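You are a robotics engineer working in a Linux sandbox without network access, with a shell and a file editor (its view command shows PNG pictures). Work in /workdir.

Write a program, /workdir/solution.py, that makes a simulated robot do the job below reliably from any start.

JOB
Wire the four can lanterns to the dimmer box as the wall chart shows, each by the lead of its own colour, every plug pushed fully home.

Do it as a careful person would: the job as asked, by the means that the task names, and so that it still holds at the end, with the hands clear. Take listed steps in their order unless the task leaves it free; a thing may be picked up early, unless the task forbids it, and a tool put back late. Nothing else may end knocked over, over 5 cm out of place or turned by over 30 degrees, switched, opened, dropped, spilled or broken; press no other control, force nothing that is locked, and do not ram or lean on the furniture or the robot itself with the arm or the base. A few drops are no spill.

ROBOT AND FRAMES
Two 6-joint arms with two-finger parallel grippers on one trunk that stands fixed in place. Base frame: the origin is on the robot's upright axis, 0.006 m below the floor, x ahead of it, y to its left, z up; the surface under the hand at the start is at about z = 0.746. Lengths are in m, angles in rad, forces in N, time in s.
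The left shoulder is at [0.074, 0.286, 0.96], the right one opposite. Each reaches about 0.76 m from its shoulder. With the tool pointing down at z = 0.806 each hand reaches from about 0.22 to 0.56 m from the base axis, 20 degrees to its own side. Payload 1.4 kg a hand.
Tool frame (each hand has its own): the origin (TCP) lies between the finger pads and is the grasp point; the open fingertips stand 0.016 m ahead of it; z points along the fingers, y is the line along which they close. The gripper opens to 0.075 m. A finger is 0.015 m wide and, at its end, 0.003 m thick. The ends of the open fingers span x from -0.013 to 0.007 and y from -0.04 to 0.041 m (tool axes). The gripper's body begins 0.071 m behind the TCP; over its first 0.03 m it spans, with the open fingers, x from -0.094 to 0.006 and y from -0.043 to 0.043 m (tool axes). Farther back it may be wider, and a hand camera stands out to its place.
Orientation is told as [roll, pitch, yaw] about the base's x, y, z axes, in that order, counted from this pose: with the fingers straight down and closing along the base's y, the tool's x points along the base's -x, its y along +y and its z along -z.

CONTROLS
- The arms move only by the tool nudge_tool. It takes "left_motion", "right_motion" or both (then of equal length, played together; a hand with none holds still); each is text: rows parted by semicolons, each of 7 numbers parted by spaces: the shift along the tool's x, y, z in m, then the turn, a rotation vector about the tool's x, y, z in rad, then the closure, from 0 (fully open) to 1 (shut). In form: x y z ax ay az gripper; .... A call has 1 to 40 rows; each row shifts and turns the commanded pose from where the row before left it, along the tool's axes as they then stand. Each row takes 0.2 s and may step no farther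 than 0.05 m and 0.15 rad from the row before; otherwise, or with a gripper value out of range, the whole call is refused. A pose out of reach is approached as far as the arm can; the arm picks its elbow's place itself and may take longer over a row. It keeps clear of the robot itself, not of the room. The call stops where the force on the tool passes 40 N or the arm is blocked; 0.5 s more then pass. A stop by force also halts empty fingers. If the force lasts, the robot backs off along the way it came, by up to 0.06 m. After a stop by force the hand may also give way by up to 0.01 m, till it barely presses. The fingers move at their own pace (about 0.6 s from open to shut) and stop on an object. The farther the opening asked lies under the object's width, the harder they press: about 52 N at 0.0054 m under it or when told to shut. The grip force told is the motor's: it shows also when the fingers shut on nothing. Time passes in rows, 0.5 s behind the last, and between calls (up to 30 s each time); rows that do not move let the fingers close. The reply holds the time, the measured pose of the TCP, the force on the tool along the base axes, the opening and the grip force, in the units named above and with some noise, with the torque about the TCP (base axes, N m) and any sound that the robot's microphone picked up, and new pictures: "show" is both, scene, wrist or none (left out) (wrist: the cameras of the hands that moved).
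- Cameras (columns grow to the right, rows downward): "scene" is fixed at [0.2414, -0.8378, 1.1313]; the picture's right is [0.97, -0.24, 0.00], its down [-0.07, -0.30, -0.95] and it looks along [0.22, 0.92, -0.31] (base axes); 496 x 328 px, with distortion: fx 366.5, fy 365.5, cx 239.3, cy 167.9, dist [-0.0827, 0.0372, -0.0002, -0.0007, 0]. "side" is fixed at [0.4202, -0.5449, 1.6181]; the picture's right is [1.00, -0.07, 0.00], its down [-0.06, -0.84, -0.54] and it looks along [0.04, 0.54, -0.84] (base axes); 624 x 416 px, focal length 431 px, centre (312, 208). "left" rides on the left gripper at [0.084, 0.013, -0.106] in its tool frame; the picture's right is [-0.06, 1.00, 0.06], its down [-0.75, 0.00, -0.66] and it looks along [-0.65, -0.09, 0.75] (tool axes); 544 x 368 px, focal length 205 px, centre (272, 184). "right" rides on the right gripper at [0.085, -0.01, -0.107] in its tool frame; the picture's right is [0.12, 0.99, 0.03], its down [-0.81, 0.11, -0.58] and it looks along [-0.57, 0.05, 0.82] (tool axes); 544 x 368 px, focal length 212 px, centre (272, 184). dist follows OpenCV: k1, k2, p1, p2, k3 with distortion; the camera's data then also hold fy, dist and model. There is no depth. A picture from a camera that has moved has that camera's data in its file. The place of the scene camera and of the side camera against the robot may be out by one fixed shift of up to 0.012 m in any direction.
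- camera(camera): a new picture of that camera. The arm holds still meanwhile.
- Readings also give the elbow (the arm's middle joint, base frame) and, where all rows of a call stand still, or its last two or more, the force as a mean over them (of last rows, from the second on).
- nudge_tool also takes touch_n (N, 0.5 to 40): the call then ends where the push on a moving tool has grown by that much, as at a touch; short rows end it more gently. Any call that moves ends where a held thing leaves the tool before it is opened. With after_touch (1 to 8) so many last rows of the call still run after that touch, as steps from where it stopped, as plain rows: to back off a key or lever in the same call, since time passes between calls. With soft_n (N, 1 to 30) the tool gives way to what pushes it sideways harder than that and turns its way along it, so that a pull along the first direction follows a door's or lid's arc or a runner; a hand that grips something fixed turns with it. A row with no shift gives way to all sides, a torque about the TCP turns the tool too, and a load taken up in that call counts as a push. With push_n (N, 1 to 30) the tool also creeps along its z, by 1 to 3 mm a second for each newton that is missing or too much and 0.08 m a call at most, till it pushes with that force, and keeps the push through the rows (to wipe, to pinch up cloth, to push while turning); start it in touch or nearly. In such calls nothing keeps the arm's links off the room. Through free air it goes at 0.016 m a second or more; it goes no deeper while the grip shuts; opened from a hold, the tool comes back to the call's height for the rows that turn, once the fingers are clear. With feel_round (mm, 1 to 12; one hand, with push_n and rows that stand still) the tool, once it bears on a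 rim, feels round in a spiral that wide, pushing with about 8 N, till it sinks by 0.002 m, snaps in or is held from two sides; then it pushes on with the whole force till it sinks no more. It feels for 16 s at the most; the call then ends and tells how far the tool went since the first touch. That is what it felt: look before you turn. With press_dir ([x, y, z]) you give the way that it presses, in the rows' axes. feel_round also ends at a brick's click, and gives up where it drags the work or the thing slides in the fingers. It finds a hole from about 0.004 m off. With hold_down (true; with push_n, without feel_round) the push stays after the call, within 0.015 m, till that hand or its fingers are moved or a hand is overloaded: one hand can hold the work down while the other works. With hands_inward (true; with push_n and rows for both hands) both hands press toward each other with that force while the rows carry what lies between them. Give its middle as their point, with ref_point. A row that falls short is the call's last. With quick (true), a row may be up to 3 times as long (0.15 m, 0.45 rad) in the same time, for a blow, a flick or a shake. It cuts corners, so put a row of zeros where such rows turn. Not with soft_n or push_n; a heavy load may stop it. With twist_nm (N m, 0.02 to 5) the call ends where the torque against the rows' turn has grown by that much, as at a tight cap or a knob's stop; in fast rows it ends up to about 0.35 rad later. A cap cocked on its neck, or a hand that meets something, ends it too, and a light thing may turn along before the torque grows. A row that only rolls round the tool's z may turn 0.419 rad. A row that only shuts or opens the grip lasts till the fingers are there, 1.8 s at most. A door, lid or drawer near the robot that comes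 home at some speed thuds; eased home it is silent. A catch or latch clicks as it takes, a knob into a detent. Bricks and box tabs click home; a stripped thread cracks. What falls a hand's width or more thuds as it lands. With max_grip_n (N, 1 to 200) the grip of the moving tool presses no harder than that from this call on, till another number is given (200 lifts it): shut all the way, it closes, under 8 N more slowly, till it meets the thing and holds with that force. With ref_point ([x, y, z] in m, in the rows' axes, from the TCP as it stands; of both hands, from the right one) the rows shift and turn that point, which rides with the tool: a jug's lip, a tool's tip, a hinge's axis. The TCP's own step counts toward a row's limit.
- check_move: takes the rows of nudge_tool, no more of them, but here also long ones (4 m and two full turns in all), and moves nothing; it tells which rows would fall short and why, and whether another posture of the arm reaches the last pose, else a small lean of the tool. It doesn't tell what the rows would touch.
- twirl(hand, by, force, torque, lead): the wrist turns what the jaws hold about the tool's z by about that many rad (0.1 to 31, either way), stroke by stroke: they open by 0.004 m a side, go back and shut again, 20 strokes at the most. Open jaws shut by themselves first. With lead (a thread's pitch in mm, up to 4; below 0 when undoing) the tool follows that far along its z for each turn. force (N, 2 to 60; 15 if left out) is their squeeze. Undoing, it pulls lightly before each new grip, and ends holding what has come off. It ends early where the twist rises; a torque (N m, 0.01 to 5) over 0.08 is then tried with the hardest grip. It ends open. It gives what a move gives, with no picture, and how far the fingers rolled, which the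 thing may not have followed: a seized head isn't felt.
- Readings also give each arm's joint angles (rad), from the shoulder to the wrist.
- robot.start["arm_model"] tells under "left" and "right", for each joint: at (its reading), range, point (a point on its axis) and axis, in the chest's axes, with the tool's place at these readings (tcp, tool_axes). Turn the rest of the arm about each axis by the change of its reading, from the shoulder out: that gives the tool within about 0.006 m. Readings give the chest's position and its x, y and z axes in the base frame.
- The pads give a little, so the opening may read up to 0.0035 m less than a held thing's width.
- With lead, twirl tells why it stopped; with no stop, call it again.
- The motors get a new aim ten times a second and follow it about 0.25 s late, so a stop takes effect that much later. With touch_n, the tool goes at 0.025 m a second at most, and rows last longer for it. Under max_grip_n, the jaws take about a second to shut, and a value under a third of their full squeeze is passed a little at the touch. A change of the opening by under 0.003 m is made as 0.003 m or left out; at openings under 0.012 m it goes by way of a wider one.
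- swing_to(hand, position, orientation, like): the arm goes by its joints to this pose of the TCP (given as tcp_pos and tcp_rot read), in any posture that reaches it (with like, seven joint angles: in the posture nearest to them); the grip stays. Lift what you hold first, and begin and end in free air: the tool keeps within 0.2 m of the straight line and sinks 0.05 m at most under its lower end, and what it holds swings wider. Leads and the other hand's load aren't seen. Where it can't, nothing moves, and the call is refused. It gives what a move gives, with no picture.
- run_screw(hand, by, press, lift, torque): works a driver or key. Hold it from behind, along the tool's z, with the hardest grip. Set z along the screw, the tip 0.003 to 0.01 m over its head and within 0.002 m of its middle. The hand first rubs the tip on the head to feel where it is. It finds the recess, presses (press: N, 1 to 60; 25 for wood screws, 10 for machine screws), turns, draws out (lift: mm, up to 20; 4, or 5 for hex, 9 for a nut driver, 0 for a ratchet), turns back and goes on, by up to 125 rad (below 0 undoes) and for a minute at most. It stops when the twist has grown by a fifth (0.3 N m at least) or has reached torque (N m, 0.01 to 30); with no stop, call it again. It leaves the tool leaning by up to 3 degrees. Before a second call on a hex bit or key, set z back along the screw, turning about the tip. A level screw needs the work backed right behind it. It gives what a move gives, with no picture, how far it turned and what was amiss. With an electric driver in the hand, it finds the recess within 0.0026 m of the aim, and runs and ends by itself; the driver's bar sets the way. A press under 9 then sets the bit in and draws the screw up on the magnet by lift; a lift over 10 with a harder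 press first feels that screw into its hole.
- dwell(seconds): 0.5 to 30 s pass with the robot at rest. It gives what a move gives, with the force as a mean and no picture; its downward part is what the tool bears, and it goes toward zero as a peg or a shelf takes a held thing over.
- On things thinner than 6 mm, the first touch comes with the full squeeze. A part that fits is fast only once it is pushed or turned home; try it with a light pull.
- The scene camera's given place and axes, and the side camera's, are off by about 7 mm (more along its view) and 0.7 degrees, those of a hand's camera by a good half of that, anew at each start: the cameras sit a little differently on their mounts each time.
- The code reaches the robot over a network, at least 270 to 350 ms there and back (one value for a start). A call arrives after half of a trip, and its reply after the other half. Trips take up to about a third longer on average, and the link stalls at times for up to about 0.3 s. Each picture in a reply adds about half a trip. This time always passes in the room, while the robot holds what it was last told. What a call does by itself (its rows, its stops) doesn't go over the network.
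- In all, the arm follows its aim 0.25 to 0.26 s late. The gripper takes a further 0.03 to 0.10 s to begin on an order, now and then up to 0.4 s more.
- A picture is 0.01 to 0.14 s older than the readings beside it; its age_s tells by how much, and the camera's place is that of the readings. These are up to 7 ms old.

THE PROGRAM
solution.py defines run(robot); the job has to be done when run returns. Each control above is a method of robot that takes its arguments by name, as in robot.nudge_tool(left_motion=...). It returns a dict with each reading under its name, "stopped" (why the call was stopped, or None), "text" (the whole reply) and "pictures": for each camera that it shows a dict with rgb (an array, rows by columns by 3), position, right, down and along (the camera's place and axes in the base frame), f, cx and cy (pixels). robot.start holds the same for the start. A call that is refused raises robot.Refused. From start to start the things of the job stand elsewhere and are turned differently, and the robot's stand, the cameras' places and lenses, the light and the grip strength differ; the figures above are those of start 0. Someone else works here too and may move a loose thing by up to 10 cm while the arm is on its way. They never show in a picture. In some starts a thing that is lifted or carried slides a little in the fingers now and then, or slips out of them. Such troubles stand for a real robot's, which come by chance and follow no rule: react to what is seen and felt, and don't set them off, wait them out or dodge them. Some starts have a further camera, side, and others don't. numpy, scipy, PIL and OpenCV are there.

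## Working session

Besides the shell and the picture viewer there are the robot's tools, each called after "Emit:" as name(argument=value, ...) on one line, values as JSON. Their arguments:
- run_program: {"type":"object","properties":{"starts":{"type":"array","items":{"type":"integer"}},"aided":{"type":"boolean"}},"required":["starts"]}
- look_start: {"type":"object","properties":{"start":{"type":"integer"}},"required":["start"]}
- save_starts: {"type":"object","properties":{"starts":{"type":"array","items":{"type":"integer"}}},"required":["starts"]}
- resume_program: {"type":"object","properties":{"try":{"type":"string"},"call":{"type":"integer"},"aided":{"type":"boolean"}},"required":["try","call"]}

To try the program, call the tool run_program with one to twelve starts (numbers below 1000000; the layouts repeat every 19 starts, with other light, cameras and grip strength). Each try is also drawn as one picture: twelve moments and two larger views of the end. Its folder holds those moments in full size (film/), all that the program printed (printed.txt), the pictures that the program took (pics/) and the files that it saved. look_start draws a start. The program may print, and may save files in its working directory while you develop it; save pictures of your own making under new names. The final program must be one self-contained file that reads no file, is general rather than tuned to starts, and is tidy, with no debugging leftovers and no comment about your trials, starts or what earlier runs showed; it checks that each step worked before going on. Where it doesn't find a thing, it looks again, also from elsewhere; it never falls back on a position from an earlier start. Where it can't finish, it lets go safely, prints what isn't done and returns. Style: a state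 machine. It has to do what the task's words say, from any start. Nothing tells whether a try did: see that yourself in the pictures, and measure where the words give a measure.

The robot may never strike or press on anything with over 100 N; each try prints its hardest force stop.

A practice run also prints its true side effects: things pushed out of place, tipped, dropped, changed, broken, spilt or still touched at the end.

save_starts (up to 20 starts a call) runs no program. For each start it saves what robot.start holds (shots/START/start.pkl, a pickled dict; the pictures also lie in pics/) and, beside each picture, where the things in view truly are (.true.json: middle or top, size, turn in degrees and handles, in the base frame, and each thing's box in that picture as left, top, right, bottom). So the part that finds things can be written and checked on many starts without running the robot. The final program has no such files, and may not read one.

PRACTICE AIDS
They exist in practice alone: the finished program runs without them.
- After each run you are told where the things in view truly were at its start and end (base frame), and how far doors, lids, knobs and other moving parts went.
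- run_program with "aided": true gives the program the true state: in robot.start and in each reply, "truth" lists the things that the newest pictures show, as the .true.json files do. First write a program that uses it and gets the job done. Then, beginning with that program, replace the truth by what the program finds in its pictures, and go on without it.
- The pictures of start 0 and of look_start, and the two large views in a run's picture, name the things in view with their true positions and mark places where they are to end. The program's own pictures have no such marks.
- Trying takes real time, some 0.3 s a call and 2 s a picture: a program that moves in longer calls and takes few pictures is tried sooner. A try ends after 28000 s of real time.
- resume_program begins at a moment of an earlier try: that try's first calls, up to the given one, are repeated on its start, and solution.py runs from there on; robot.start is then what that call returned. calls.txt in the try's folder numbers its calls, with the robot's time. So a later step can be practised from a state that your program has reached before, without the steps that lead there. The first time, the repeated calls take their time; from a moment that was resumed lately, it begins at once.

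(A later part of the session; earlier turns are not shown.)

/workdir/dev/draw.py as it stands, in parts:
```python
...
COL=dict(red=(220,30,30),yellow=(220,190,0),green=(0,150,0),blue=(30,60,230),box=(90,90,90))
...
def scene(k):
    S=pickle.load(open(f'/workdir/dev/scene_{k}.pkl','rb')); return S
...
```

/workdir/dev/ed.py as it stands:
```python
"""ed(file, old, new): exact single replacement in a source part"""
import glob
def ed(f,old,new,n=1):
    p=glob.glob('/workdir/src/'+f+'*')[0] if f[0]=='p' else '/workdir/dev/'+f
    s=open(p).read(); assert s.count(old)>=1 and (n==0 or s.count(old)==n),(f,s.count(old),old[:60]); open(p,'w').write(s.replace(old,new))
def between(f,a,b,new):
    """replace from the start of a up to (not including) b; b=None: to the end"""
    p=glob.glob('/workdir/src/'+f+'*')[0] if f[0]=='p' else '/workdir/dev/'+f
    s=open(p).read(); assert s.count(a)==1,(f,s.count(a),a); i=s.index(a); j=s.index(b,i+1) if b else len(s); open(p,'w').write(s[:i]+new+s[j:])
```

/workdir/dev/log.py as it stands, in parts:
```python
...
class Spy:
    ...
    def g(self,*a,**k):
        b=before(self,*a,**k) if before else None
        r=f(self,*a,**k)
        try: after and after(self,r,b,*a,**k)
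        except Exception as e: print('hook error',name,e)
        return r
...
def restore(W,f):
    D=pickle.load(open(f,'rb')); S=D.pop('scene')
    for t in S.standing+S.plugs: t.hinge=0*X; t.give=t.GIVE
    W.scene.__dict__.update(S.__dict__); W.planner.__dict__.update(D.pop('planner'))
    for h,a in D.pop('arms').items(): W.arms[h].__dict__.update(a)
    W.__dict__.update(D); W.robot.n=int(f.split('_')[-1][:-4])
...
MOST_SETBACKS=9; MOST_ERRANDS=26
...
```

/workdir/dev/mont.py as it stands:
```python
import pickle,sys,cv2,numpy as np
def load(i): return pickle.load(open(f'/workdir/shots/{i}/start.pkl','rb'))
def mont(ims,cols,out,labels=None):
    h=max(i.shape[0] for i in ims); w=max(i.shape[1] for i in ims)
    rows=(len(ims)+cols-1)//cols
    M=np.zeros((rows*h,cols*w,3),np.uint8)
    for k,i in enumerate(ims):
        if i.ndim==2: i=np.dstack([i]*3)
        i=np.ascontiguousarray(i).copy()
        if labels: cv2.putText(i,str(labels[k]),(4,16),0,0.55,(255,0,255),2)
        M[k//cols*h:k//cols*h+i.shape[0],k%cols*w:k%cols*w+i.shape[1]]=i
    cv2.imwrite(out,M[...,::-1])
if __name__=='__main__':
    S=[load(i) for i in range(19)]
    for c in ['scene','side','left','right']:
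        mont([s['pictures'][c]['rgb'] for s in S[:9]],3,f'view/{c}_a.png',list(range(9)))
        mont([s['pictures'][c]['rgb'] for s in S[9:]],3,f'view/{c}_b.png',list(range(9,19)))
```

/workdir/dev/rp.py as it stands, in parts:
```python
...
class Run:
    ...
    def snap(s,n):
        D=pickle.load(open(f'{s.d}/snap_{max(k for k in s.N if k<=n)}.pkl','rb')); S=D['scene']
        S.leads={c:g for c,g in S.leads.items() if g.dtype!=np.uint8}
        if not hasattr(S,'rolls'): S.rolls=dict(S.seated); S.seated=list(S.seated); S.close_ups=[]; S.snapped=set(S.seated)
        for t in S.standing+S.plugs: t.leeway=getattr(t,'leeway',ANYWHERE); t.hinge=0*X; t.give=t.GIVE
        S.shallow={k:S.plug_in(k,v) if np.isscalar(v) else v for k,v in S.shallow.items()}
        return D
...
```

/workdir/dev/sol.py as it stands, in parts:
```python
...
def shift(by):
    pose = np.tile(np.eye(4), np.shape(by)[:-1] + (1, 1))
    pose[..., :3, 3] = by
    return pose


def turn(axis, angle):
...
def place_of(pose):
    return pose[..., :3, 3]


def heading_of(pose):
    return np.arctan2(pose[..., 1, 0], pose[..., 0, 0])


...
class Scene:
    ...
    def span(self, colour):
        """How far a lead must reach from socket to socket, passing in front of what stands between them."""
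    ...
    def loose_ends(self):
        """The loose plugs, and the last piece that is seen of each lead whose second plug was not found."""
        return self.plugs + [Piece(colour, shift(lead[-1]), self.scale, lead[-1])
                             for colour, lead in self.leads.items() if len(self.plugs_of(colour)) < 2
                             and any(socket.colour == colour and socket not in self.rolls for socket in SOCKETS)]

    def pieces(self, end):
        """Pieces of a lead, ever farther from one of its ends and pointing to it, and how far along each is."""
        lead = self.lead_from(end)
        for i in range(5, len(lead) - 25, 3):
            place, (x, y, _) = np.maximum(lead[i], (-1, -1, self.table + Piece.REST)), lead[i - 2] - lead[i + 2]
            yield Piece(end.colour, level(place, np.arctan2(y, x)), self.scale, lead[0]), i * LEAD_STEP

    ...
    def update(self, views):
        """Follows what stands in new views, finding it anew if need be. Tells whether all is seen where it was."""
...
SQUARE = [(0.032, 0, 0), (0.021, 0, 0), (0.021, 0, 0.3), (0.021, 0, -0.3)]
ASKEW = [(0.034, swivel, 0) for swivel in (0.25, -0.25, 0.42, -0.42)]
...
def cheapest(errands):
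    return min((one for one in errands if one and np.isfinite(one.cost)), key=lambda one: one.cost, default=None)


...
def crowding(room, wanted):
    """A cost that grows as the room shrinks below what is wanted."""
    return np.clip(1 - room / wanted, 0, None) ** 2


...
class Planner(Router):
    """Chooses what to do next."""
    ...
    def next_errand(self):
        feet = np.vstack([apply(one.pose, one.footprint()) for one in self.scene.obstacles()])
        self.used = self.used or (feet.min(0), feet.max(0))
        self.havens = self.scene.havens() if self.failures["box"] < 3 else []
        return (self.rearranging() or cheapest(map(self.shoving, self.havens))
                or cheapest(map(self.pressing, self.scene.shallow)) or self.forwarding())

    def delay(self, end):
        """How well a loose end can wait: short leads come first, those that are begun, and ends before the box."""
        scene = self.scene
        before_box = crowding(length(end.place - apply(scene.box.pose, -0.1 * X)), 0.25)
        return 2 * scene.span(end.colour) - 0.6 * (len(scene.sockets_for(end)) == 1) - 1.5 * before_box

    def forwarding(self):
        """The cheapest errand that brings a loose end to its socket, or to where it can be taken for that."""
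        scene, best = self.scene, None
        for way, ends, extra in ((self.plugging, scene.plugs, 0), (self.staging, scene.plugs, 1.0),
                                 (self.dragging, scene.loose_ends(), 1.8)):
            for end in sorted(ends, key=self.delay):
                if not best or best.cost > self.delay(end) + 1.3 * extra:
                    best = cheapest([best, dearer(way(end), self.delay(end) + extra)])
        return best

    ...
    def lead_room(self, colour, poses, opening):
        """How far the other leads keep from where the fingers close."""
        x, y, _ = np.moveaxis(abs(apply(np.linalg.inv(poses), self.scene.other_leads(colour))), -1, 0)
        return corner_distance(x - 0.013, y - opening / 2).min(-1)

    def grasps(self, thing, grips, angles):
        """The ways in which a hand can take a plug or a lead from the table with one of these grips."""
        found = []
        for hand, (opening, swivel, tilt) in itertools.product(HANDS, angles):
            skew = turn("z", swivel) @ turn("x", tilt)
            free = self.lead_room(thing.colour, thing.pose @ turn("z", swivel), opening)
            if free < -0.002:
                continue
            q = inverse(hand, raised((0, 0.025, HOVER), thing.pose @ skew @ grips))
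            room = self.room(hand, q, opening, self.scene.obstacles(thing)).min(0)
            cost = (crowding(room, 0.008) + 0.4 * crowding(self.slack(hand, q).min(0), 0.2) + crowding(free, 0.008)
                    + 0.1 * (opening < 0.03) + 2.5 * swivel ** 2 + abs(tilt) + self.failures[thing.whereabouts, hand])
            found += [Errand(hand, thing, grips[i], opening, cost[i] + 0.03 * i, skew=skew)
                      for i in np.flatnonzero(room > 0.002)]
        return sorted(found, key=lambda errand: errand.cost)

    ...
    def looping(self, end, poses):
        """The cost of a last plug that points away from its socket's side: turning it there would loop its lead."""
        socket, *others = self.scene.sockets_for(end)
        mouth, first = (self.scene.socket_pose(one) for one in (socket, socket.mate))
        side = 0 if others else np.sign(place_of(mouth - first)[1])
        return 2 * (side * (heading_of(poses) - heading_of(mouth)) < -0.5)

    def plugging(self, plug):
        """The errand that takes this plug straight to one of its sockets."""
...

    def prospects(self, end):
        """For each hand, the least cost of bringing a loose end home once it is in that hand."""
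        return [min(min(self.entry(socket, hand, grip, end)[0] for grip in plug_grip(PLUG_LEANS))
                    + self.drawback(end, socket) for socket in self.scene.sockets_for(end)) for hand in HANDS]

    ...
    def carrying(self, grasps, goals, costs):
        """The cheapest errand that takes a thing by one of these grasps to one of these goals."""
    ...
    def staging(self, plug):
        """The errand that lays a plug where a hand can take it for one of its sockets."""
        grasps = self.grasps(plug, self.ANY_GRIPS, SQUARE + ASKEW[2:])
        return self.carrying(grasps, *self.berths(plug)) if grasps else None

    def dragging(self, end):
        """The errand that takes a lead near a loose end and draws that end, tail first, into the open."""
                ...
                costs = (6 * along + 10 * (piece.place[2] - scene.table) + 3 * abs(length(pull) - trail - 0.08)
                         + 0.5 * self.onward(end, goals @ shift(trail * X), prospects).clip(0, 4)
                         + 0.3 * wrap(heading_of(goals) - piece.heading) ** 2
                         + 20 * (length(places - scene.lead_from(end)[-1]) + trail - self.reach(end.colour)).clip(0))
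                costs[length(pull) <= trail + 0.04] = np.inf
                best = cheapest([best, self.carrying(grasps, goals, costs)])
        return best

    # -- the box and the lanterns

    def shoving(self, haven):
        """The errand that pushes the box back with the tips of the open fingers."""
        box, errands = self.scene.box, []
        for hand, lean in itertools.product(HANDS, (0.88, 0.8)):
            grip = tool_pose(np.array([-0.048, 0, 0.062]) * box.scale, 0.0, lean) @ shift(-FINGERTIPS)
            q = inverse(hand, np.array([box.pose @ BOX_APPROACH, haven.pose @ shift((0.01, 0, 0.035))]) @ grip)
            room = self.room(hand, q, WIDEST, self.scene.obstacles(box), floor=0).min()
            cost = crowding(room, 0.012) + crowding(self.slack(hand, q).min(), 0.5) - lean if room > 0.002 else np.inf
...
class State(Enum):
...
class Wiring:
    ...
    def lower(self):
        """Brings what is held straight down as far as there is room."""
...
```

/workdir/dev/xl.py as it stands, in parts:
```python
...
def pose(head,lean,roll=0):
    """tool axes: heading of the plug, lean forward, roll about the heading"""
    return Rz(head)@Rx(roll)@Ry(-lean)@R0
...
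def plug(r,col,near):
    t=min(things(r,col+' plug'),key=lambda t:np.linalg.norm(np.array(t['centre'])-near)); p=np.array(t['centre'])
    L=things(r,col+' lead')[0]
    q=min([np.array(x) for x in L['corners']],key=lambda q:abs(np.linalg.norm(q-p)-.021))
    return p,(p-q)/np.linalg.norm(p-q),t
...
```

View /workdir/view/b.png

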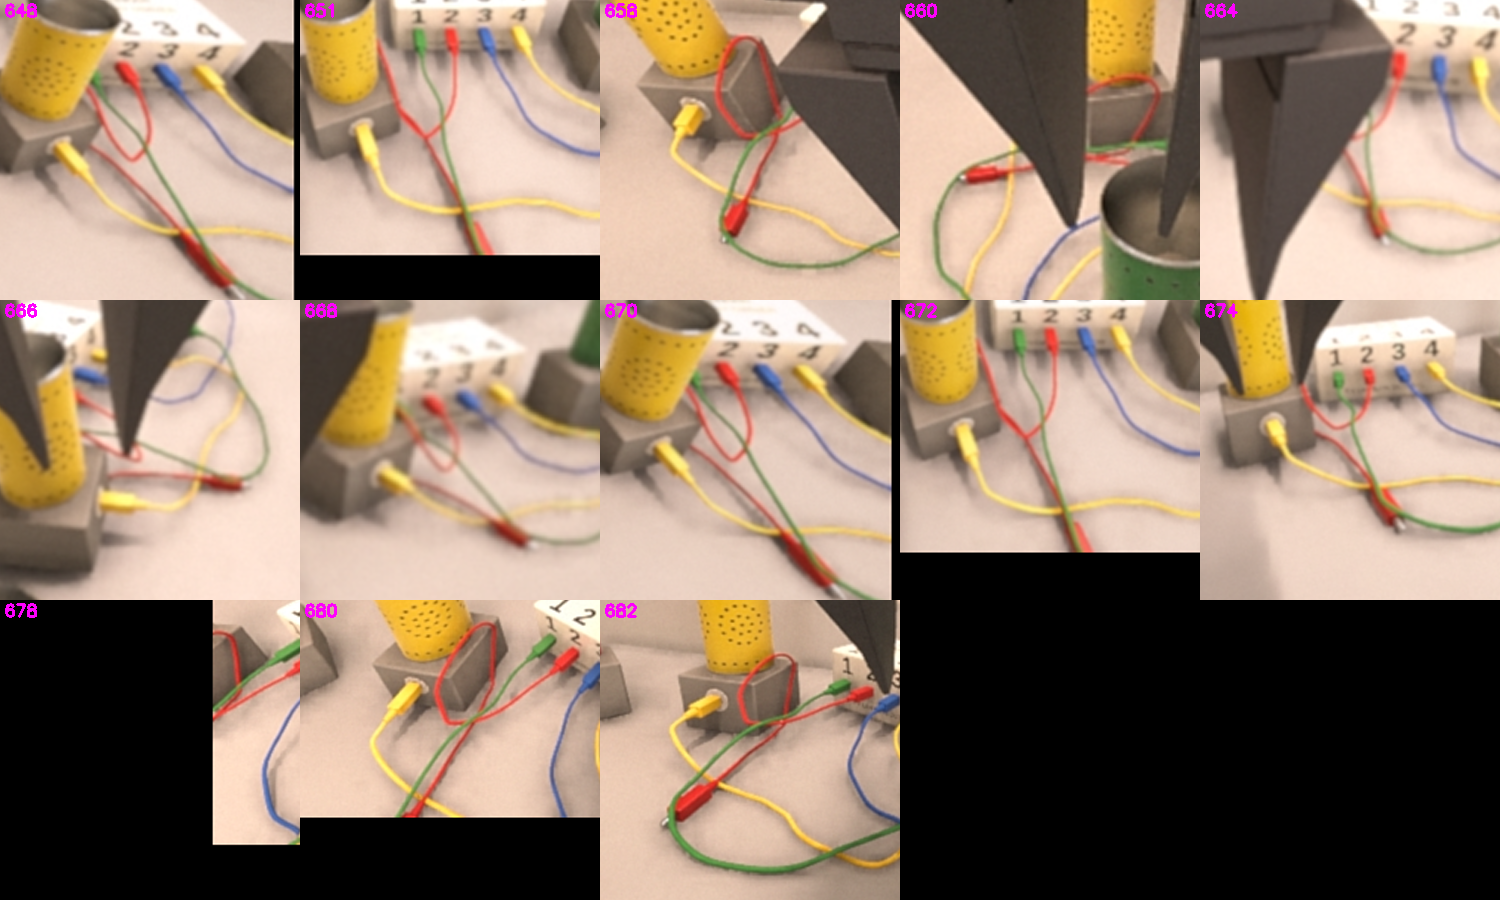

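```bash
cd /workdir/dev && cat log.py | head -90; cat t_next.py
cat > t_dead2.py <<'E'
from rp import *
from draw import draw,COL
import sys
R=Run(sys.argv[1]); I=[]
def sh(e): return e and (e.hand,str(e.thing),np.round(e.thing.place*1000),round(float(e.cost),2),e.socket,e.opening, None if e.goal is None else (np.round(place_of(e.goal)*1000),round(np.degrees(heading_of(e.goal)))))
for n in map(int,sys.argv[2:]):
    sn=R.snap(n); S=sn['scene']; P=Planner(S); P.__dict__.update(sn['planner']); P.scene=S
    print(n,{k:v for k,v in P.failures.items() if v})
    e=P.next_errand(); print(sh(e))
    for x in S.loose_ends():
        print(x,x.place*1000,np.degrees(x.heading),'prospects',P.prospects(x),'span',S.span(x.colour),'delay',P.delay(x))
        if isinstance(x,Plug):
            print(' free',[(o,s,round(float(P.lead_room(x.colour,x.pose@turn('z',s),o))*1000,1)) for o,s,t in SQUARE+ASKEW])
            print(' plugging',sh(P.plugging(x))); print(' staging',sh(P.staging(x)))
        print(' dragging',sh(P.dragging(x)))
        print([(round(al*1000),round(float(P.lead_room(p.colour,p.pose,.021))*1000),[round(float(g.cost),2) for g in P.grasps(p,P.ANY_GRIPS,SQUARE[:2])[:1]]) for p,al in S.pieces(x)])
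E
python3 t_dead2.py 072_start1153 386 451 517 568
```

```text
# ---- dev logging tail
import os,sys,time,pickle,traceback,copy
os.environ['OMP_NUM_THREADS']='1'; cv2.setNumThreads(1)
np.set_printoptions(precision=1,suppress=True,linewidth=200)
class Spy:
    def __init__(s,r): s.r=r; s.start=r.start; s.Refused=r.Refused; s.n=0; s.t=0; s.truth=r.start.get('truth')
    def __getattr__(s,name):
        def call(**k):
            s.n+=1; r=getattr(s.r,name)(**k); s.t=r.get('time_s',s.t)
            if name=='camera':
                s.truth=r.get('truth'); TRUTH[s.n]=s.truth
            for l in r['text'].split('\n'):
                if l.startswith(('heard','stopped')) or 'out of reach' in l: print('   !',s.n,l[:250])
            return r
        return call
MOVES=[]; TRUTH={}
def hook(cls,name,after=None,before=None):
    f=getattr(cls,name)
    def g(self,*a,**k):
        b=before(self,*a,**k) if before else None
        r=f(self,*a,**k)
        try: after and after(self,r,b,*a,**k)
        except Exception as e: print('hook error',name,e)
        return r
    setattr(cls,name,g)
def desc(t): return f'{t} {np.round(t.place[:2]*1000).astype(int)} {np.degrees(t.heading):.0f}'
def sk(s): return s.colour[0]+'LB'[s.on_box]
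def snapshot(W):
    S=copy.copy(W.scene); S.close_ups=[]
    D={k:v for k,v in W.__dict__.items() if k not in('robot','scene','planner','arms','views')}
    D.update(scene=S,planner={k:v for k,v in W.planner.__dict__.items() if k not in('scene','lanes',)},arms={h:{k:v for k,v in a.__dict__.items() if k not in('robot','scene')} for h,a in W.arms.items()})
    return D
def state_in(name):
    def before(W):
        print(f'[{W.robot.n}] t{W.robot.t:.0f} r{time.time()-T0:.0f} {name}')
        if name in('choose','look','finish','line_up','recover'): pickle.dump(snapshot(W),open(f'snap_{W.robot.n}.pkl','wb'))
    return before
def chosen(W,r,b):
    e=W.errand
    if e and r!=State.FINISH: print(' =>',W.robot.n,e.hand,desc(e.thing),'->',sk(e.socket) if e.socket else (np.round(place_of(e.goal)[:2]*1000).tolist(),round(np.degrees(heading_of(e.goal)))),f'cost {e.cost:.2f} lean {np.arccos(-e.grip[2,2]):.2f} hd {np.degrees(np.arctan2(-e.grip[0,1],e.grip[1,1])):.0f} roll {e.roll} open {e.opening}'+(f' skew {rotation_of(e.skew)}' if e.skew is not None and abs(rotation_of(e.skew)).max()>.01 else ''))
def install():
    import types
    m=types.ModuleType('sol'); m.__dict__.update(globals()); sys.modules['sol']=m
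    for v in list(globals().values()):
        if isinstance(v,type) and v.__module__==__name__: v.__module__='sol'
    for st in State: hook(Wiring,st.name.lower(),before=state_in(st.name.lower()))
    hook(Wiring,'choose',after=chosen)
    hook(Arm,'take',after=lambda a,r,b,reply:MOVES.append((a.hand,a.robot.n,None,None,a.readings,getattr(a,'command',None),a.opening,a.force)))
    hook(Wiring,'shut',after=lambda W,r,b,g:print(f'    shut [{W.robot.n}]',place_of(W.errand.grip@g)[:1]*1000,'w',W.arm.opening))
    def held(W,r,b,view=None):
        if view: print(f'    held [{W.robot.n}] {W.slides[-1][0]*1000:.1f} {np.degrees(W.slides[-1][1]):.1f} w',W.arm.opening)
    hook(Wiring,'check_hold',after=held)
    hook(Wiring,'carry',after=lambda W,r,b,p:print(f'    carry [{W.robot.n}] lag',place_of(W.arm.tool-p)*1000))
    hook(Wiring,'find_face',before=lambda W:print('    from',W.reached()*1000))
    hook(Wiring,'sway',after=lambda W,r,b,h,f:print('    sway',len(h),f,r*1000))
    hook(Wiring,'in_hole',after=lambda W,r,b,w:print(f'    tip [{W.robot.n}]',W.reached()*1000,'' if r else 'MISS'))
    hook(Wiring,'twist',before=lambda W,*a:W.reached(),after=lambda W,r,b,f,g:print(f'    twist',g,'d',(W.reached()-b)*1000,'F',W.arm.force@W.mouth[:3,:3]))
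    def gaps(S,r,b,views,things,reaches,**k):
        if reaches==(0.012, 0.007, 0.003): print('    gaps',len(views),' '.join(f"{sk(s)} {np.inf if p.missing(r,13,.3) else (S.plug_in(s).pivot-p.pivot)@S.socket_pose(s)[:3,0]*1000:.1f}" for s,p in zip(S.rolls,things[5:])))
    hook(Scene,'refine',after=gaps)
    hook(Scene,'check_plugs',after=lambda S,r,b,v:S.shallow and print('    shallow',len(v),[f"{sk(s)} {(S.plug_in(s).pivot-p.pivot)@S.socket_pose(s)[:3,0]*1000:.1f} {np.degrees(p.pose[:3,0]@S.socket_pose(s)[:3,1:3])}" for s,p in S.shallow.items()]))
    hook(Scene,'spot_plugs',after=lambda S,r,b,v:len(S.plugs)!=len(S.pending) and print('    plugs',len(v),''.join(p.colour[0] for p in S.plugs),'of',''.join(s.colour[0] for s in S.pending)))
    def upd(S,r,b,views):
        o=[f'{t.colour} {(t.place-place_of(p))[:2]*1000} {np.degrees(wrap(t.heading-heading_of(p))):.0f}' for t,p in zip(S.standing,b) if length(t.place-place_of(p))>.006 or abs(wrap(t.heading-heading_of(p)))>.08]
        if o: print('    update',len(views),o,r)
    hook(Scene,'update',before=lambda S,v:[t.pose for t in S.standing],after=upd)
    hook(Wiring,'glance',before=lambda W,*a:[t.pose for t in W.scene.standing],after=lambda W,r,b,*a:upd(W.scene,'',b,[r]))
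def restore(W,f):
    D=pickle.load(open(f,'rb')); S=D.pop('scene')
    for t in S.standing+S.plugs: t.hinge=0*X; t.give=t.GIVE
    W.scene.__dict__.update(S.__dict__); W.planner.__dict__.update(D.pop('planner'))
    for h,a in D.pop('arms').items(): W.arms[h].__dict__.update(a)
    W.__dict__.update(D); W.robot.n=int(f.split('_')[-1][:-4])
def body(W): W.run()
MOST_SETBACKS=9; MOST_ERRANDS=26
def run(robot):
    global T0; T0=time.time(); install()
    o=sys.stdout; sys.stdout=open('out.txt','w',buffering=1)
    try: W=Wiring(Spy(robot)); body(W)
    except Exception: traceback.print_exc(file=sys.stdout); print('CRASH',file=o)
    finally: pickle.dump(MOVES,open('moves.pkl','wb')); pickle.dump(TRUTH,open('truth.pkl','wb')); sys.stdout=o
    print('seated',len(W.scene.seated),'errands',W.errands,'setbacks',W.setbacks)
"""t_next.py run:n ... : what the current planner would do at a snapshot"""
from rp import *
from draw import draw,COL
import sys,time
from multiprocessing import Pool
def one(a):
    r,n,*b=a.split(':'); R=Run('0[5-9]*_start'+r); D=R.snap(int(n)); S=D['scene']; P=Planner(S); P.failures=D['planner']['failures']; P.used=D['planner']['used']; n=int(n)
    m=max(k for k in R.N if k<n); V=[R.view(k,S) for k in sorted(R.M) if m<k<=n]; S.track(V,[]); S.trace_leads(V)
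    for c in b: P.balks[c]=2
    t=time.time(); e=P.next_errand(); t=time.time()-t
    if not e: return a+' none',draw(S)[40:]
    th=e.thing; g=S.plug_in(e.socket).pose if e.socket else e.goal
    return f'{a} {e.hand} {th} {np.round(th.place[:2]*1000)} -> {e.socket or np.round(place_of(g)[:2]*1000)} {np.degrees(heading_of(g)):.0f} cost {e.cost:.1f} {t:.0f}s',draw(S,extra=[(apply(g,th.footprint()),COL[th.colour]),(np.linspace(th.place,place_of(g),15),(0,0,0))])[40:]
o=Pool(2).map(one,sys.argv[1:]); [print(x[0]) for x in o]; mont([cv2.resize(x[1],(381,258)) for x in o],4,'../view/a.png',sys.argv[1:])
386 {(Socket(colour='yellow', on_box=False), 'right'): np.float64(0.15), (Socket(colour='yellow', on_box=True), 'right'): np.float64(0.15), (Socket(colour='blue', on_box=False), 'right'): np.float64(0.15), (Socket(colour='blue', on_box=True), 'right'): np.float64(0.15), (Socket(colour='red', on_box=True), 'left'): np.float64(0.15)}
('left', 'green plug', array([304., -86., 751.]), 3.19, Socket(colour='green', on_box=False), 0.034, None)
red plug [405.5  51.3 751.3] 177.73957918147445 prospects [np.float64(0.20224697295570138), np.float64(0.2223429158456797)] span 0.23856902822950987 delay -0.3856463417043891
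 free [(0.032, 0, 10.4), (0.021, 0, 10.9), (0.021, 0, 10.9), (0.021, 0, 10.9), (0.034, 0.25, 7.0), (0.034, -0.25, 9.8), (0.034, 0.42, 5.2), (0.034, -0.42, 7.8)]
 plugging None
 staging ('right', 'red plug', array([406.,  51., 751.]), 5.43, None, 0.032, (array([320., -40., 751.]), -87))
 dragging None
[(20, 7, [0.1]), (32, 18, [0.03]), (44, 29, [0.15]), (56, 41, [0.18]), (68, 52, []), (80, 56, []), (92, 60, []), (104, 69, []), (116, 79, []), (128, 91, []), (140, 95, []), (152, 86, []), (164, 79, []), (176, 77, [0.25]), (188, 70, [0.17])]
green plug [304.2 -86.3 751.1] -29.821515013351494 prospects [np.float64(2.4024161417226306), np.float64(2.4024161417226035)] span 0.21460761053439945 delay 0.42110249533220345
 free [(0.032, 0, 64.4), (0.021, 0, 66.8), (0.021, 0, 66.8), (0.021, 0, 66.8), (0.034, 0.25, 67.3), (0.034, -0.25, 62.1), (0.034, 0.42, 69.8), (0.034, -0.42, 61.7)]
 plugging ('left', 'green plug', array([304., -86., 751.]), 2.77, Socket(colour='green', on_box=False), 0.034, None)
 staging ('left', 'green plug', array([304., -86., 751.]), 2.54, None, 0.032, (array([240., -80., 751.]), -107))
 dragging None
[(20, 106, [0.0]), (32, 112, [0.0]), (44, 116, [0.0]), (56, 119, [0.0]), (68, 120, [0.0]), (80, 120, [0.0]), (92, 121, [0.0]), (104, 123, [0.0]), (116, 126, [0.0]), (128, 122, [0.0]), (140, 117, [0.0]), (152, 111, [0.0]), (164, 106, [0.0]), (176, 102, [0.0]), (188, 98, [0.0]), (200, 95, [0.0]), (212, 92, [0.0]), (224, 91, [0.0]), (236, 88, [0.03]), (248, 84, [0.03]), (260, 85, [0.03]), (272, 84, [0.03]), (284, 85, [0.03]), (296, 90, [0.0])]
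green plug [358.8 312.2 751.5] 107.32729443419548 prospects [np.float64(2.7002164634636854), np.float64(2.7002164634636427)] span 0.21460761053439945 delay 0.4292152210687989
 free [(0.032, 0, 210.6), (0.021, 0, 211.1), (0.021, 0, 211.1), (0.021, 0, 211.1), (0.034, 0.25, 211.3), (0.034, -0.25, 207.1), (0.034, 0.42, 208.7), (0.034, -0.42, 205.4)]
 plugging ('left', 'green plug', array([359., 312., 752.]), 3.5, Socket(colour='green', on_box=True), 0.034, None)
 staging ('left', 'green plug', array([359., 312., 752.]), 3.22, None, 0.032, (array([340., 440., 751.]), 115))
 dragging None
[(20, 166, [0.03]), (32, 154, [0.03]), (44, 143, [0.03]), (56, 128, [0.06]), (68, 117, [0.0]), (80, 108, [0.0]), (92, 99, [0.0]), (104, 92, [0.0]), (116, 86, [0.0]), (128, 84, [0.0]), (140, 84, [0.0]), (152, 83, [0.0]), (164, 87, [0.0]), (176, 90, [0.0]), (188, 92, [0.0]), (200, 94, [0.0]), (212, 97, [0.0]), (224, 100, [0.0]), (236, 105, [0.0]), (248, 110, [0.0]), (260, 115, [0.0]), (272, 120, [0.0]), (284, 126, [0.0]), (296, 124, [0.0])]
451 {(Socket(colour='yellow', on_box=False), 'right'): np.float64(0.15), (Socket(colour='yellow', on_box=True), 'right'): np.float64(0.15), (Socket(colour='blue', on_box=False), 'right'): np.float64(0.15), (Socket(colour='blue', on_box=True), 'right'): np.float64(0.15), (Socket(colour='red', on_box=True), 'left'): np.float64(0.15), (Socket(colour='green', on_box=False), 'left'): np.float64(0.15)}
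('right', 'green plug', array([360., 263., 751.]), 3.49, Socket(colour='green', on_box=True), 0.032, None)
red plug [405.1  51.5 751.2] 177.04730877975092 prospects [np.float64(0.20224697295571678), np.float64(0.2197782893642391)] span 0.23854937158767914 delay -0.38557312658332143
 free [(0.032, 0, 10.4), (0.021, 0, 11.1), (0.021, 0, 11.1), (0.021, 0, 11.1), (0.034, 0.25, 7.0), (0.034, -0.25, 9.7), (0.034, 0.42, 5.4), (0.034, -0.42, 7.7)]
 plugging None
 staging ('right', 'red plug', array([405.,  52., 751.]), 5.21, None, 0.032, (array([240., -60., 751.]), -90))
 dragging None
[(20, 7, [0.05]), (32, 19, [0.03]), (44, 30, [0.15]), (56, 42, [0.18]), (68, 52, []), (80, 56, []), (92, 60, []), (104, 69, []), (116, 79, []), (128, 93, []), (140, 91, []), (152, 82, []), (164, 79, [0.4]), (176, 76, [0.22]), (188, 65, [0.12])]
green plug [360.  263.3 750.6] 90.04704535337382 prospects [np.float64(3.2565026150411267), np.float64(3.2565026150411294)] span 0.21317704955661093 delay -0.17364590088677812
 free [(0.032, 0, 161.7), (0.021, 0, 164.5), (0.021, 0, 164.5), (0.021, 0, 164.5), (0.034, 0.25, 164.0), (0.034, -0.25, 159.8), (0.034, 0.42, 166.5), (0.034, -0.42, 159.6)]
 plugging ('right', 'green plug', array([360., 263., 751.]), 3.66, Socket(colour='green', on_box=True), 0.032, None)
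 staging ('left', 'green plug', array([360., 263., 751.]), 3.54, None, 0.032, (array([420., 240., 751.]), 62))
 dragging None
[(20, 127, [0.03]), (32, 116, [0.03]), (44, 104, [0.03]), (56, 94, [0.0]), (68, 86, [0.0]), (80, 81, [0.0]), (92, 74, [0.0]), (104, 67, [0.0]), (116, 60, [0.0]), (128, 56, [0.0]), (140, 55, [0.0]), (152, 56, [0.0]), (164, 56, [0.09]), (176, 51, []), (188, 47, []), (200, 42, []), (212, 37, [0.04]), (224, 30, [0.0]), (236, 23, [0.0]), (248, 15, [0.0]), (260, 7, [0.11]), (272, 0, [1.07]), (284, -6, []), (296, -10, [])]
517 {(Socket(colour='yellow', on_box=False), 'right'): np.float64(0.15), (Socket(colour='yellow', on_box=True), 'right'): np.float64(0.15), (Socket(colour='blue', on_box=False), 'right'): np.float64(0.15), (Socket(colour='blue', on_box=True), 'right'): np.float64(0.15), (Socket(colour='red', on_box=True), 'left'): np.float64(0.15), (Socket(colour='green', on_box=False), 'left'): np.float64(0.15), (Socket(colour='green', on_box=True), 'right'): np.float64(0.15)}
('left', 'red piece', array([499.,  59., 781.]), 4.8, None, 0.032, (array([400., 220., 751.]), -88))
red plug [406.2  51.6 751. ] 175.74498940122024 prospects [np.float64(0.20224697295571678), np.float64(0.2184446831085126)] span 0.23873049629111434 delay -0.3812031693173234
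 free [(0.032, 0, -11.8), (0.021, 0, -10.4), (0.021, 0, -10.4), (0.021, 0, -10.4), (0.034, 0.25, -11.9), (0.034, -0.25, -11.9), (0.034, 0.42, -12.0), (0.034, -0.42, -11.9)]
 plugging None
 staging None
 dragging ('left', 'red piece', array([499.,  59., 781.]), 3.39, None, 0.032, (array([400., 220., 751.]), -88))
[(20, -8, []), (32, -5, []), (44, -3, []), (56, 0, [1.16]), (68, 9, [0.32]), (80, 19, []), (92, 24, []), (104, 15, []), (116, 7, [0.69])]
568 {(Socket(colour='yellow', on_box=False), 'right'): np.float64(0.15), (Socket(colour='yellow', on_box=True), 'right'): np.float64(0.15), (Socket(colour='blue', on_box=False), 'right'): np.float64(0.15), (Socket(colour='blue', on_box=True), 'right'): np.float64(0.15), (Socket(colour='red', on_box=True), 'left'): np.float64(0.15), (Socket(colour='green', on_box=False), 'left'): np.float64(0.15), (Socket(colour='green', on_box=True), 'right'): np.float64(0.15), (('red', np.float64(12.0), np.float64(1.0)), 'left'): 0.5}
None
red plug [405.1  51.8 751.3] 177.15809128778372 prospects [np.float64(0.20224697295570518), np.float64(0.21547946053130645)] span 0.2382312383249691 delay -0.3818192451538723
 free [(0.032, 0, -11.7), (0.021, 0, -7.7), (0.021, 0, -7.7), (0.021, 0, -7.7), (0.034, 0.25, -12.6), (0.034, -0.25, -11.3), (0.034, 0.42, -12.8), (0.034, -0.42, -12.0)]
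 plugging None
 staging None
 dragging None
[(20, -9, []), (32, -7, []), (44, -4, []), (56, -1, [1.65]), (68, 4, []), (80, 11, []), (92, 17, []), (104, 21, []), (116, 24, []), (128, 24, []), (140, 17, []), (152, 11, [])]
```

```bash
cd /workdir/dev && cat build.py; cat x9.py; cat x9p.py; ls x*.py r*.py; grep -n "WIDTHS\|SQUEEZE" ../src/p3_things.py; sed -n '565,570p;622,630p' ../runs/072_start1153/calls.txt | cut -c1-150; cat ../src/p5_arm.py
```

```text
"""concatenate src/p*.py -> dev/sol.py (importable); with an argument also -> solution.py (+ that dev tail file)"""
import glob,sys
s='\n\n'.join(open(f).read() for f in sorted(glob.glob('/workdir/src/p*.py')))
open('/workdir/dev/sol.py','w').write(s)
if len(sys.argv)>1:
    open('/workdir/solution.py','w').write(s+''.join('\n\n'+open('/workdir/dev/'+a).read() for a in sys.argv[1:] if a!='final'))
print(s.count('\n'),'lines')
def body(W):
    restore(W,SNAP); W.robot.n=0; S=W.scene; W.planner=Planner(S); W.errand=None; W.errands=W.setbacks=0; W.snags.clear(); W.alarms.clear()
    for a in W.arms.values(): a.take(W.robot.start); a.closure=1-a.opening/WIDEST; a.reset_aim()
    for s in OUT: S.rolls.pop(Socket(*s)); S.seated.remove(Socket(*s))
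    for s in OUT+UNSNAPPED: S.snapped.discard(Socket(*s))
    W.run()
SNAP='/workdir/runs/067_start1144/snap_744.pkl'; OUT=[('blue',True)]; UNSNAPPED=[]; MOST_ERRANDS=7
rp.py
x1.py
x1p.py
x2.py
x3.py
x4.py
x5.py
x6.py
x7.py
x8.py
x9.py
x9p.py
xl.py
45:    WIDTHS = (0, 0)  # between what openings the fingers stop on it
46:    SQUEEZE = 200  # how hard they may press it
182:    WIDTHS, SQUEEZE = (0.05, 0.068), 30
230:    WIDTHS = (0.008, 0.0175)
256:    WIDTHS, SQUEEZE = (0.0006, 0.0048), 15
565 1551.6 s camera
566 1556.9 s nudge_tool
567 1574.3 s swing_to
568 1575.4 s swing_to
569 1579.6 s nudge_tool
570 1579.9 s camera
622 1744.5 s nudge_tool
623 1764.6 s swing_to
624 1765.6 s swing_to
625 1767.2 s nudge_tool
626 1768.6 s nudge_tool
# ---------------------------------------------------------------- the arms

STIFFNESS = np.array([80, 80, 80, 13, 10, 10.0])  # N m a rad
SAG = np.array([0, 2, 3.6, 1.8, 0, 0]) / 1000  # by how much each joint sinks under its aim
FRICTION = np.array([5.5, 1, 1, 9, 11.3, 10.5]) / 1000  # by how much each joint trails its aim
REACH_FRICTION = np.array([0, 58, 50, 83, 0, 0]) / 1000  # and how much more for each m that it holds the hand out
LEVERS = np.array([0.5, 0.4, 0.4, 0.25, 0.25, 0.25])  # about how far the hand moves for a rad of each joint
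WIDEST = 0.075


def between(start, goal, stride):
    """Evenly spaced joint angles from after the start up to the goal."""
    return np.linspace(start, goal, 2 + int(length((goal - start) * LEVERS) / stride))[1:]


def yielding(hand, q, force, point=(0, 0, 0)):
    """By how much the aim must lie beyond the joints for a point in the tool's axes to press with a force."""
    slopes = jacobian(hand, q, apply(forward(hand, q), point))[..., :3]
    return np.einsum("...jk,...k->...j", slopes, force) / STIFFNESS


class Arm:
    """Drives one arm by its true joint angles, allowing for its soft joints and their friction."""

    def __init__(self, robot, hand, scene):
        self.robot, self.hand, self.scene = robot, hand, scene
        self.closure, self.squeeze, self.weight, self.snapped = 0.0, 200, 0.0, False
        self.take(robot.start)
        self.command = self.readings

    def take(self, reply):
        pose = shift(reply[f"{self.hand}_tcp_pos"])
        pose[:3, :3] = Rotation.from_euler("xyz", reply[f"{self.hand}_tcp_rot"]).as_matrix()
        self.readings = inverse(self.hand, pose @ FINGERS_DOWN)
        if np.isnan(self.readings).any():
            self.readings = np.delete(reply[f"{self.hand}_joint angles"], 2)
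        self.opening = reply[f"{self.hand}_width"]
        self.force = np.array(reply[f"{self.hand}_wrist_force"])
        self.snapped |= "snap" in str(reply.get("heard"))

    @property
    def q(self):
        return self.readings + self.scene.offsets[self.hand]

    @property
    def aim(self):
        return self.command + self.scene.offsets[self.hand]

    @property
    def tool(self):
        return forward(self.hand, self.q)

    def reset_aim(self):
        """Gives the arm an absolute aim, so that the rows after it start from a known pose."""
        pose = forward(self.hand, self.readings)
        angles = Rotation.from_matrix((pose @ FINGERS_DOWN)[:3, :3]).as_euler("xyz")
        try:
            reply = self.robot.swing_to(hand=self.hand, position=place_of(pose).tolist(), orientation=angles.tolist())
        except self.robot.Refused:
            return
        self.command = self.readings
        self.take(reply)

    def drive(self, aims):
        """Leads the aim through these joint angles, a row for each, and lets the arm come to rest."""
        path = [self.command]
        for command in np.clip(aims - self.scene.offsets[self.hand], JOINT_LOW + 0.004, JOINT_HIGH - 0.004):
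            step = np.linalg.inv(forward(self.hand, path[-1])) @ forward(self.hand, command)
            rows = 1 + int(max(length(place_of(step)) / 0.046, length(rotation_of(step)) / 0.14))
            path.extend(np.linspace(path[-1], command, rows + 1)[1:])
        poses = forward(self.hand, np.array(path + path[-1:]))
        rows = [" ".join(f"{value:.6f}" for value in (*place_of(step), *rotation_of(step), self.closure))
                for step in np.linalg.inv(poses[:-1]) @ poses[1:]]
        self.command = path[-1]
        for first in range(0, len(rows), 40):
            motion = {f"{self.hand}_motion": ";".join(rows[first:first + 40])}
            reply = self.robot.nudge_tool(**motion, show="none", max_grip_n=self.squeeze)
            self.take(reply)
            if reply["stopped"] or "out of reach" in reply["text"]:
                self.command = self.readings
                raise Setback(f"the {self.hand} arm stopped: {reply['stopped'] or 'it could not go that far'}")

    def ease_into(self, aims):
        self.drive([*between(self.aim, aims[0], 0.012), *aims[1:]])

    def load(self, q):
        """By how much the aim must lie beyond the joints to hold up the arm and what it carries."""
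        return yielding(self.hand, q, self.weight * Z) - SAG

    def friction(self, q):
        tool, pivots, _ = chain(self.hand, q)
        reach = length((apply(tool, (-0.044, 0, -0.12)) - pivots)[:, :2])
        return FRICTION + REACH_FRICTION * reach + 0.15 * abs(yielding(self.hand, q, self.weight * Z))

    def bear(self, weight):
        """Takes up this weight where the hand is, and lets off any other push."""
        self.weight = weight
        self.ease_into([self.q + self.load(self.q)])

    def follow(self, waypoints, stride, lag=None):
        """Moves through the waypoints, slowing at the end. It gives up where the hand is held back by over the lag."""
        path = np.vstack([self.q] + [between(a, b, stride) for a, b in itertools.pairwise([self.q, *waypoints])])
        if length((path[-1] - path[-2]) * LEVERS) > 0.008:
            path = np.vstack([path[:-1], path[-1] + np.outer((0.3, 0), path[-2] - path[-1])])
        aims, ways = [], ((self.aim - self.q - self.load(self.q)) / self.friction(self.q)).clip(-1, 1)
        for before, q in itertools.pairwise(path):
            ways = np.where(abs(q - before) > 0.002 / len(path), np.sign(q - before), ways)
            aims.append(q + self.load(q) + ways * self.friction(q))
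        for rows in np.array_split(np.arange(len(aims)), 1 + len(aims) // 5 if lag else 1):
            self.drive(np.array(aims)[rows])
            if lag and length(place_of(self.tool - forward(self.hand, path[rows[-1] + 1]))) > lag:
                raise Setback(f"something holds the {self.hand} hand back")

    def solve(self, pose):
        q = inverse(self.hand, pose)
        if slack_of(q - self.scene.offsets[self.hand]).min() < -0.08:
            raise Setback(f"the {self.hand} arm does not reach that far")
        return q

    def move(self, *poses, stride=0.015):
        self.follow(self.solve(np.array(poses)), stride)

    def press(self, poses, point, forces):
        """Goes through the poses, a row for each, while a point in the tool's axes presses with these forces."""
        q = self.solve(poses)
        ways = (np.diff(q, axis=0, prepend=q[:1]) * len(q) / 0.02).clip(-1, 1)
        self.ease_into(q - SAG + yielding(self.hand, q, forces, point) + 0.75 * ways * self.friction(q[0]))

    def set_fingers(self, opening, squeeze=200):
        self.closure, self.squeeze = 1 - opening / WIDEST, squeeze
        self.drive([self.aim])
```

```bash
cd /workdir/dev && cat xl.py; python3 - <<'E'
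from ed import *
ed('p6_planner','''                or cheapest(map(self.pressing, self.scene.shallow)) or self.forwarding())
''','''                or cheapest(map(self.pressing, self.scene.shallow)) or self.forwarding()
                or cheapest(map(self.unburying, self.scene.plugs)))
''')
ed('p6_planner','''    def grasps(self, thing, grips, angles):
        """The ways in which a hand can take a plug or a lead from the table with one of these grips."""''','''    def grasps(self, thing, grips, angles, alone=True):
        """The ways to take a plug or a lead from the table with one of these grips, alone or with other leads."""''')
ed('p6_planner','''            if free < -0.002:
''','''            if alone and free < -0.002:
''')
ed('p6_planner','''    # -- the box and the lanterns
''','''    def unburying(self, plug):
        """The errand that takes a plug, even from under another lead, and lays it a little to one side."""
        sides = np.outer((0.05, 0.07, 0.09), (1, -1)).ravel()
        goals = plug.pose @ shift(np.outer(sides, Y)) @ turn("z", 5 * sides)
        costs = 3 * crowding(self.lead_room(plug.colour, goals, 0.032), 0.025) + self.looping(plug, goals)
        return self.carrying(self.grasps(plug, self.ANY_GRIPS, SQUARE[:2], alone=False), goals, costs + 5 * abs(sides))

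    # -- the box and the lanterns
''')
E
python3 build.py; python3 t_dead2.py 072_start1153 624 | head -2
cat > xr.py <<'E'
def body(W):
    restore(W,SNAP); W.fruitless=0; state=State[FIRST]
    while state:
        try: state=getattr(W,state.name.lower())()
        except (Setback,W.robot.Refused) as s:
            print(f'{state.name}: {s}'); W.failed,W.setbacks=state,W.setbacks+1
            state=State.RECOVER if W.setbacks<MOST_SETBACKS+5 else State.FINISH
E
echo "SNAP='/workdir/runs/072_start1153/snap_624.pkl'; FIRST='CHOOSE'; MOST_ERRANDS=16" > xrp.py; python3 build.py log.py xr.py xrp.py
```

```text
"""experiment helpers"""
import numpy as np, time, os, pickle
from scipy.spatial.transform import Rotation as Rot
np.set_printoptions(precision=4,suppress=True,linewidth=200)
R0=np.diag([-1.,1,-1])
def rot(rpy): return Rot.from_euler('xyz',rpy).as_matrix()@R0
def rpy(R): return Rot.from_matrix(R@R0).as_euler('xyz')
def rv(R): return Rot.from_matrix(R).as_rotvec()
def ex(v): return Rot.from_rotvec(v).as_matrix()
LOG=[]
class Hand:
    def __init__(s,robot,h):
        s.robot=robot;s.h=h;s.r=robot.start
        s.g=1.0 if s.r[h+'_grip_force']>5 else max(0,1-s.r[h+'_width']/0.075)
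    @property
    def p(s): return np.array(s.r[s.h+'_tcp_pos'])
    @property
    def R(s): return rot(s.r[s.h+'_tcp_rot'])
    @property
    def F(s): return np.array(s.r[s.h+'_wrist_force'])
    def rows(s,rows,show='none',**k):
        txt=';'.join(' '.join('%.5f'%v for v in r) for r in rows)
        s.r=s.robot.nudge_tool(**{s.h+'_motion':txt},show=show,**k)
        LOG.append((s.h,rows,k,s.r))
        x=s.extra()
        if x: print('   !',x)
        return s.r
    def extra(s):
        std=('time_s','left_','right_','chest','left joints','right joints','pictures')
        return [l for l in s.r['text'].split('\n') if not l.startswith(std) or l.split(':')[0].split('_',1)[-1] not in ('s','tcp_pos','tcp_rot','wrist_force','moment','width','grip_force','joint angles','elbow') and l.startswith(('left_','right_'))]
    def delta(s,d,w=(0,0,0),g=None,step=0.03,astep=0.1,n=None,hold=0,**k):
        if g is not None: s.g=g
        d=np.array(d,float);w=np.array(w,float)
        n=n or int(max(np.linalg.norm(d)/step,np.linalg.norm(w)/astep))+1
        rows=[];Rc=s.R
        for i in range(n):
            rows.append([*(Rc.T@d/n),*(w/n),s.g]); Rc=Rc@ex(w/n)
        rows+=[[0]*6+[s.g]]*hold
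        return s.rows(rows,**k)
    def go(s,p,R,it=1,tol=0.001,show='none',**k):
        if np.ndim(R)==1: R=rot(R)
        for i in range(it):
            e=np.array(p)-s.p; w=rv(s.R.T@R)
            if i and np.linalg.norm(e)<tol and np.linalg.norm(w)<0.02: break
            r=s.delta(e,w,**k)
        if show!='none': return s.look()
        return s.r
    def look(s,cam=None):
        r=s.robot.camera(camera=cam or s.h); LOG.append((s.h,'look',s.r,r)); return r
    def grip(s,g,**k): return s.delta([0,0,0],g=g,hold=1,**k)
    def say(s,t=''):
        print(t,s.h,'t',s.r['time_s'],'p',s.p,'rpy',s.r[s.h+'_tcp_rot'],'F',s.F,'w',s.r[s.h+'_width'],'gf',s.r[s.h+'_grip_force'])
def things(r,name): return [t for t in r['truth'] if t['name']==name]
def save(): pickle.dump(LOG,open('log.pkl','wb'))
from kin import *
def pose(head,lean,roll=0):
    """tool axes: heading of the plug, lean forward, roll about the heading"""
    return Rz(head)@Rx(roll)@Ry(-lean)@R0
class Arm(Hand):
    def __init__(s,robot,h):
        Hand.__init__(s,robot,h); s.sync()
        s.b=np.array([9,17,16,17,15,12])*1e-3; s.bias=np.zeros(6)
        f='/workdir/dev/resume.pkl'
        if s.r['time_s']>0 and os.path.exists(f):
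            for e in pickle.load(open(f,'rb')):
                if e[0]==h and e[1]=='cmd' and e[2]<=s.r['time_s']+0.3: s.cp,s.cR,s.g=e[3]
    def sync(s): s.cp,s.cR=s.p,s.R
    @property
    def q(s): return ik(s.h,s.p,s.R)
    @property
    def qc(s): return ik(s.h,s.cp,s.cR)
    def rows(s,rows,**k):
        r=Hand.rows(s,rows,**k)
        for x in rows: s.cp=s.cp+s.cR@x[:3]; s.cR=s.cR@ex(x[3:6])
        if 'now the measured' in r['text']: s.sync()
        LOG.append((s.h,'cmd',r['time_s'],(s.cp,s.cR,s.g)))
        return r
    def extra(s): return [l for l in Hand.extra(s) if 'mean force' not in l]
    def send(s,Q,hold=1,**k):
        rows=[];p,R=s.cp,s.cR
        for q in Q:
            p1,R1,_,_=fk(s.h,q)
            w=rv(R.T@R1); m=int(max(np.linalg.norm(p1-p)/0.049,np.linalg.norm(w)/0.149))+1
            d=(p1-p)/m
            for i in range(m): rows.append([*(R.T@d),*(w/m),s.g]); R=R@ex(w/m)
            p,R=p1,R1
        rows+=[[0]*6+[s.g]]*hold
        for i in range(0,len(rows),40): r=s.rows(rows[i:i+40],**k)
        return r
    def move(s,p,R,g=None,step=0.03,astep=0.1,it=1,tol=0.0008,**k):
        if g is not None: s.g=g
        p=np.array(p,float)
        for t in range(it):
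            p0,R0_=s.p,s.R; w=rv(R0_.T@R)
            if t and np.linalg.norm(p-p0)<tol and np.linalg.norm(w)<0.015: break
            n=int(max(np.linalg.norm(p-p0)/step,np.linalg.norm(w)/astep))+1
            qp=s.q; off=s.qc-qp; Q=[]
            for i in range(1,n+1):
                q=ik(s.h,p0+(p-p0)*i/n,R0_@ex(w*i/n))
                assert q is not None and (q>LO).all() and (q<HI).all(),('unreachable',q)
                d=q-qp; want=s.bias+np.sign(d)*s.b
                if t: want=np.where(np.sign(d)*(off-want)>0,off,want)
                off=np.where(abs(d)>0.0015,want,off); Q.append(q+off); qp=q
            r=s.send(Q,**k)
            if r['stopped']: break
        return s.r
    def say(s,t=''):
        print(t,s.h[0],'t',s.r['time_s'],'p',s.p,'rpy',s.r[s.h+'_tcp_rot'],'F',s.r.get(s.h+'_mean force',s.F),'w',s.r[s.h+'_width'],'gf',s.r[s.h+'_grip_force'],'dq',np.round((s.qc-s.q)*1000).astype(int))
def plug(r,col,near):
    t=min(things(r,col+' plug'),key=lambda t:np.linalg.norm(np.array(t['centre'])-near)); p=np.array(t['centre'])
    L=things(r,col+' lead')[0]
    q=min([np.array(x) for x in L['corners']],key=lambda q:abs(np.linalg.norm(q-p)-.021))
    return p,(p-q)/np.linalg.norm(p-q),t
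def quiet(f):
    def run(robot):
        import sys,traceback
        o=sys.stdout; sys.stdout=open('out.txt','w',buffering=1)
        try: f(robot)
        except Exception: traceback.print_exc(file=sys.stdout)
        finally: save(); sys.stdout=o
    return run
K=np.array([80,80,80,13,10,10.])
def force_q(H,q,F): return jac(H.h,q)[:3].T@F/K
def force_at(H,q,F,r):
    J=jac(H.h,q); return (J[:3].T@F+J[3:].T@np.cross(r,F))/K
2342 lines
624 {(Socket(colour='yellow', on_box=False), 'right'): np.float64(0.15), (Socket(colour='yellow', on_box=True), 'right'): np.float64(0.15), (Socket(colour='blue', on_box=False), 'right'): np.float64(0.15), (Socket(colour='blue', on_box=True), 'right'): np.float64(0.15), (Socket(colour='red', on_box=True), 'left'): np.float64(0.15), (Socket(colour='green', on_box=False), 'left'): np.float64(0.15), (Socket(colour='green', on_box=True), 'right'): np.float64(0.15), (('red', np.float64(12.0), np.float64(1.0)), 'left'): 0.5}
('left', 'red plug', array([406.,  52., 751.]), 4.09, None, 0.021, (array([410., 121., 752.]), 156))
2342 lines
```

Emit:
resume_program(try="072_start1153", call=624, aided=true)

```text
start 1153: the program ran to its end; ended at 2344 s after 209 calls; force stops 0; side effects: none; picture: runs/073_start1153/film.png
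truly, at the start (base frame, m): green lead middle [0.335, 0.11, 0.746]; green plug middle [0.367, 0.317, 0.748], turned -12.0 degrees; green plug middle [0.31, -0.085, 0.748], turned -101.0 degrees; red lead middle [0.379, -0.015, 0.745]; red plug middle [0.309, 0.186, 0.748], turned -33.0 degrees; red plug middle [0.328, -0.225, 0.748], turned -99.0 degrees; blue lead middle [0.396, -0.034, 0.746]; blue plug middle [0.404, 0.187, 0.748], turned -143.0 degrees; blue plug middle [0.433, -0.246, 0.748], turned -51.0 degrees; yellow lead middle [0.399, -0.135, 0.744]; yellow plug middle [0.436, 0.092, 0.748], turned -142.0 degrees; yellow plug middle [0.363, -0.363, 0.748], turned -105.0 degrees; green can lantern middle [0.51, -0.187, 0.829], turned -116.0 degrees; yellow can lantern middle [0.555, 0.117, 0.829], turned -89.0 degrees; red can lantern middle [0.509, 0.296, 0.829], turned -33.0 degrees; blue can lantern middle [0.528, -0.387, 0.829], turned -121.0 degrees
truly, at the end (base frame, m): green lead middle [0.45, 0.01, 0.776]; green plug middle [0.588, 0.016, 0.782], turned 72.0 degrees; green plug middle [0.463, -0.149, 0.782], turned 72.0 degrees; red lead middle [0.461, 0.104, 0.771]; red plug middle [0.478, 0.248, 0.781], turned -166.0 degrees; red plug middle [0.575, -0.019, 0.782], turned 156.0 degrees; blue lead middle [0.439, -0.173, 0.757]; blue plug middle [0.562, -0.055, 0.782], turned -45.0 degrees; blue plug middle [0.479, -0.358, 0.782], turned 80.0 degrees; yellow lead middle [0.421, 0.001, 0.757]; yellow plug middle [0.481, 0.149, 0.782], turned -9.0 degrees; yellow plug middle [0.55, -0.091, 0.782], turned 123.0 degrees; blue can lantern middle [0.528, -0.387, 0.829], turned -121.0 degrees; red can lantern middle [0.509, 0.296, 0.829],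 turned -33.0 degrees; green can lantern middle [0.509, -0.183, 0.829], turned -127.0 degrees; yellow can lantern middle [0.538, 0.151, 0.829], turned -89.0 degrees
seated 8 errands 12 setbacks 1
```

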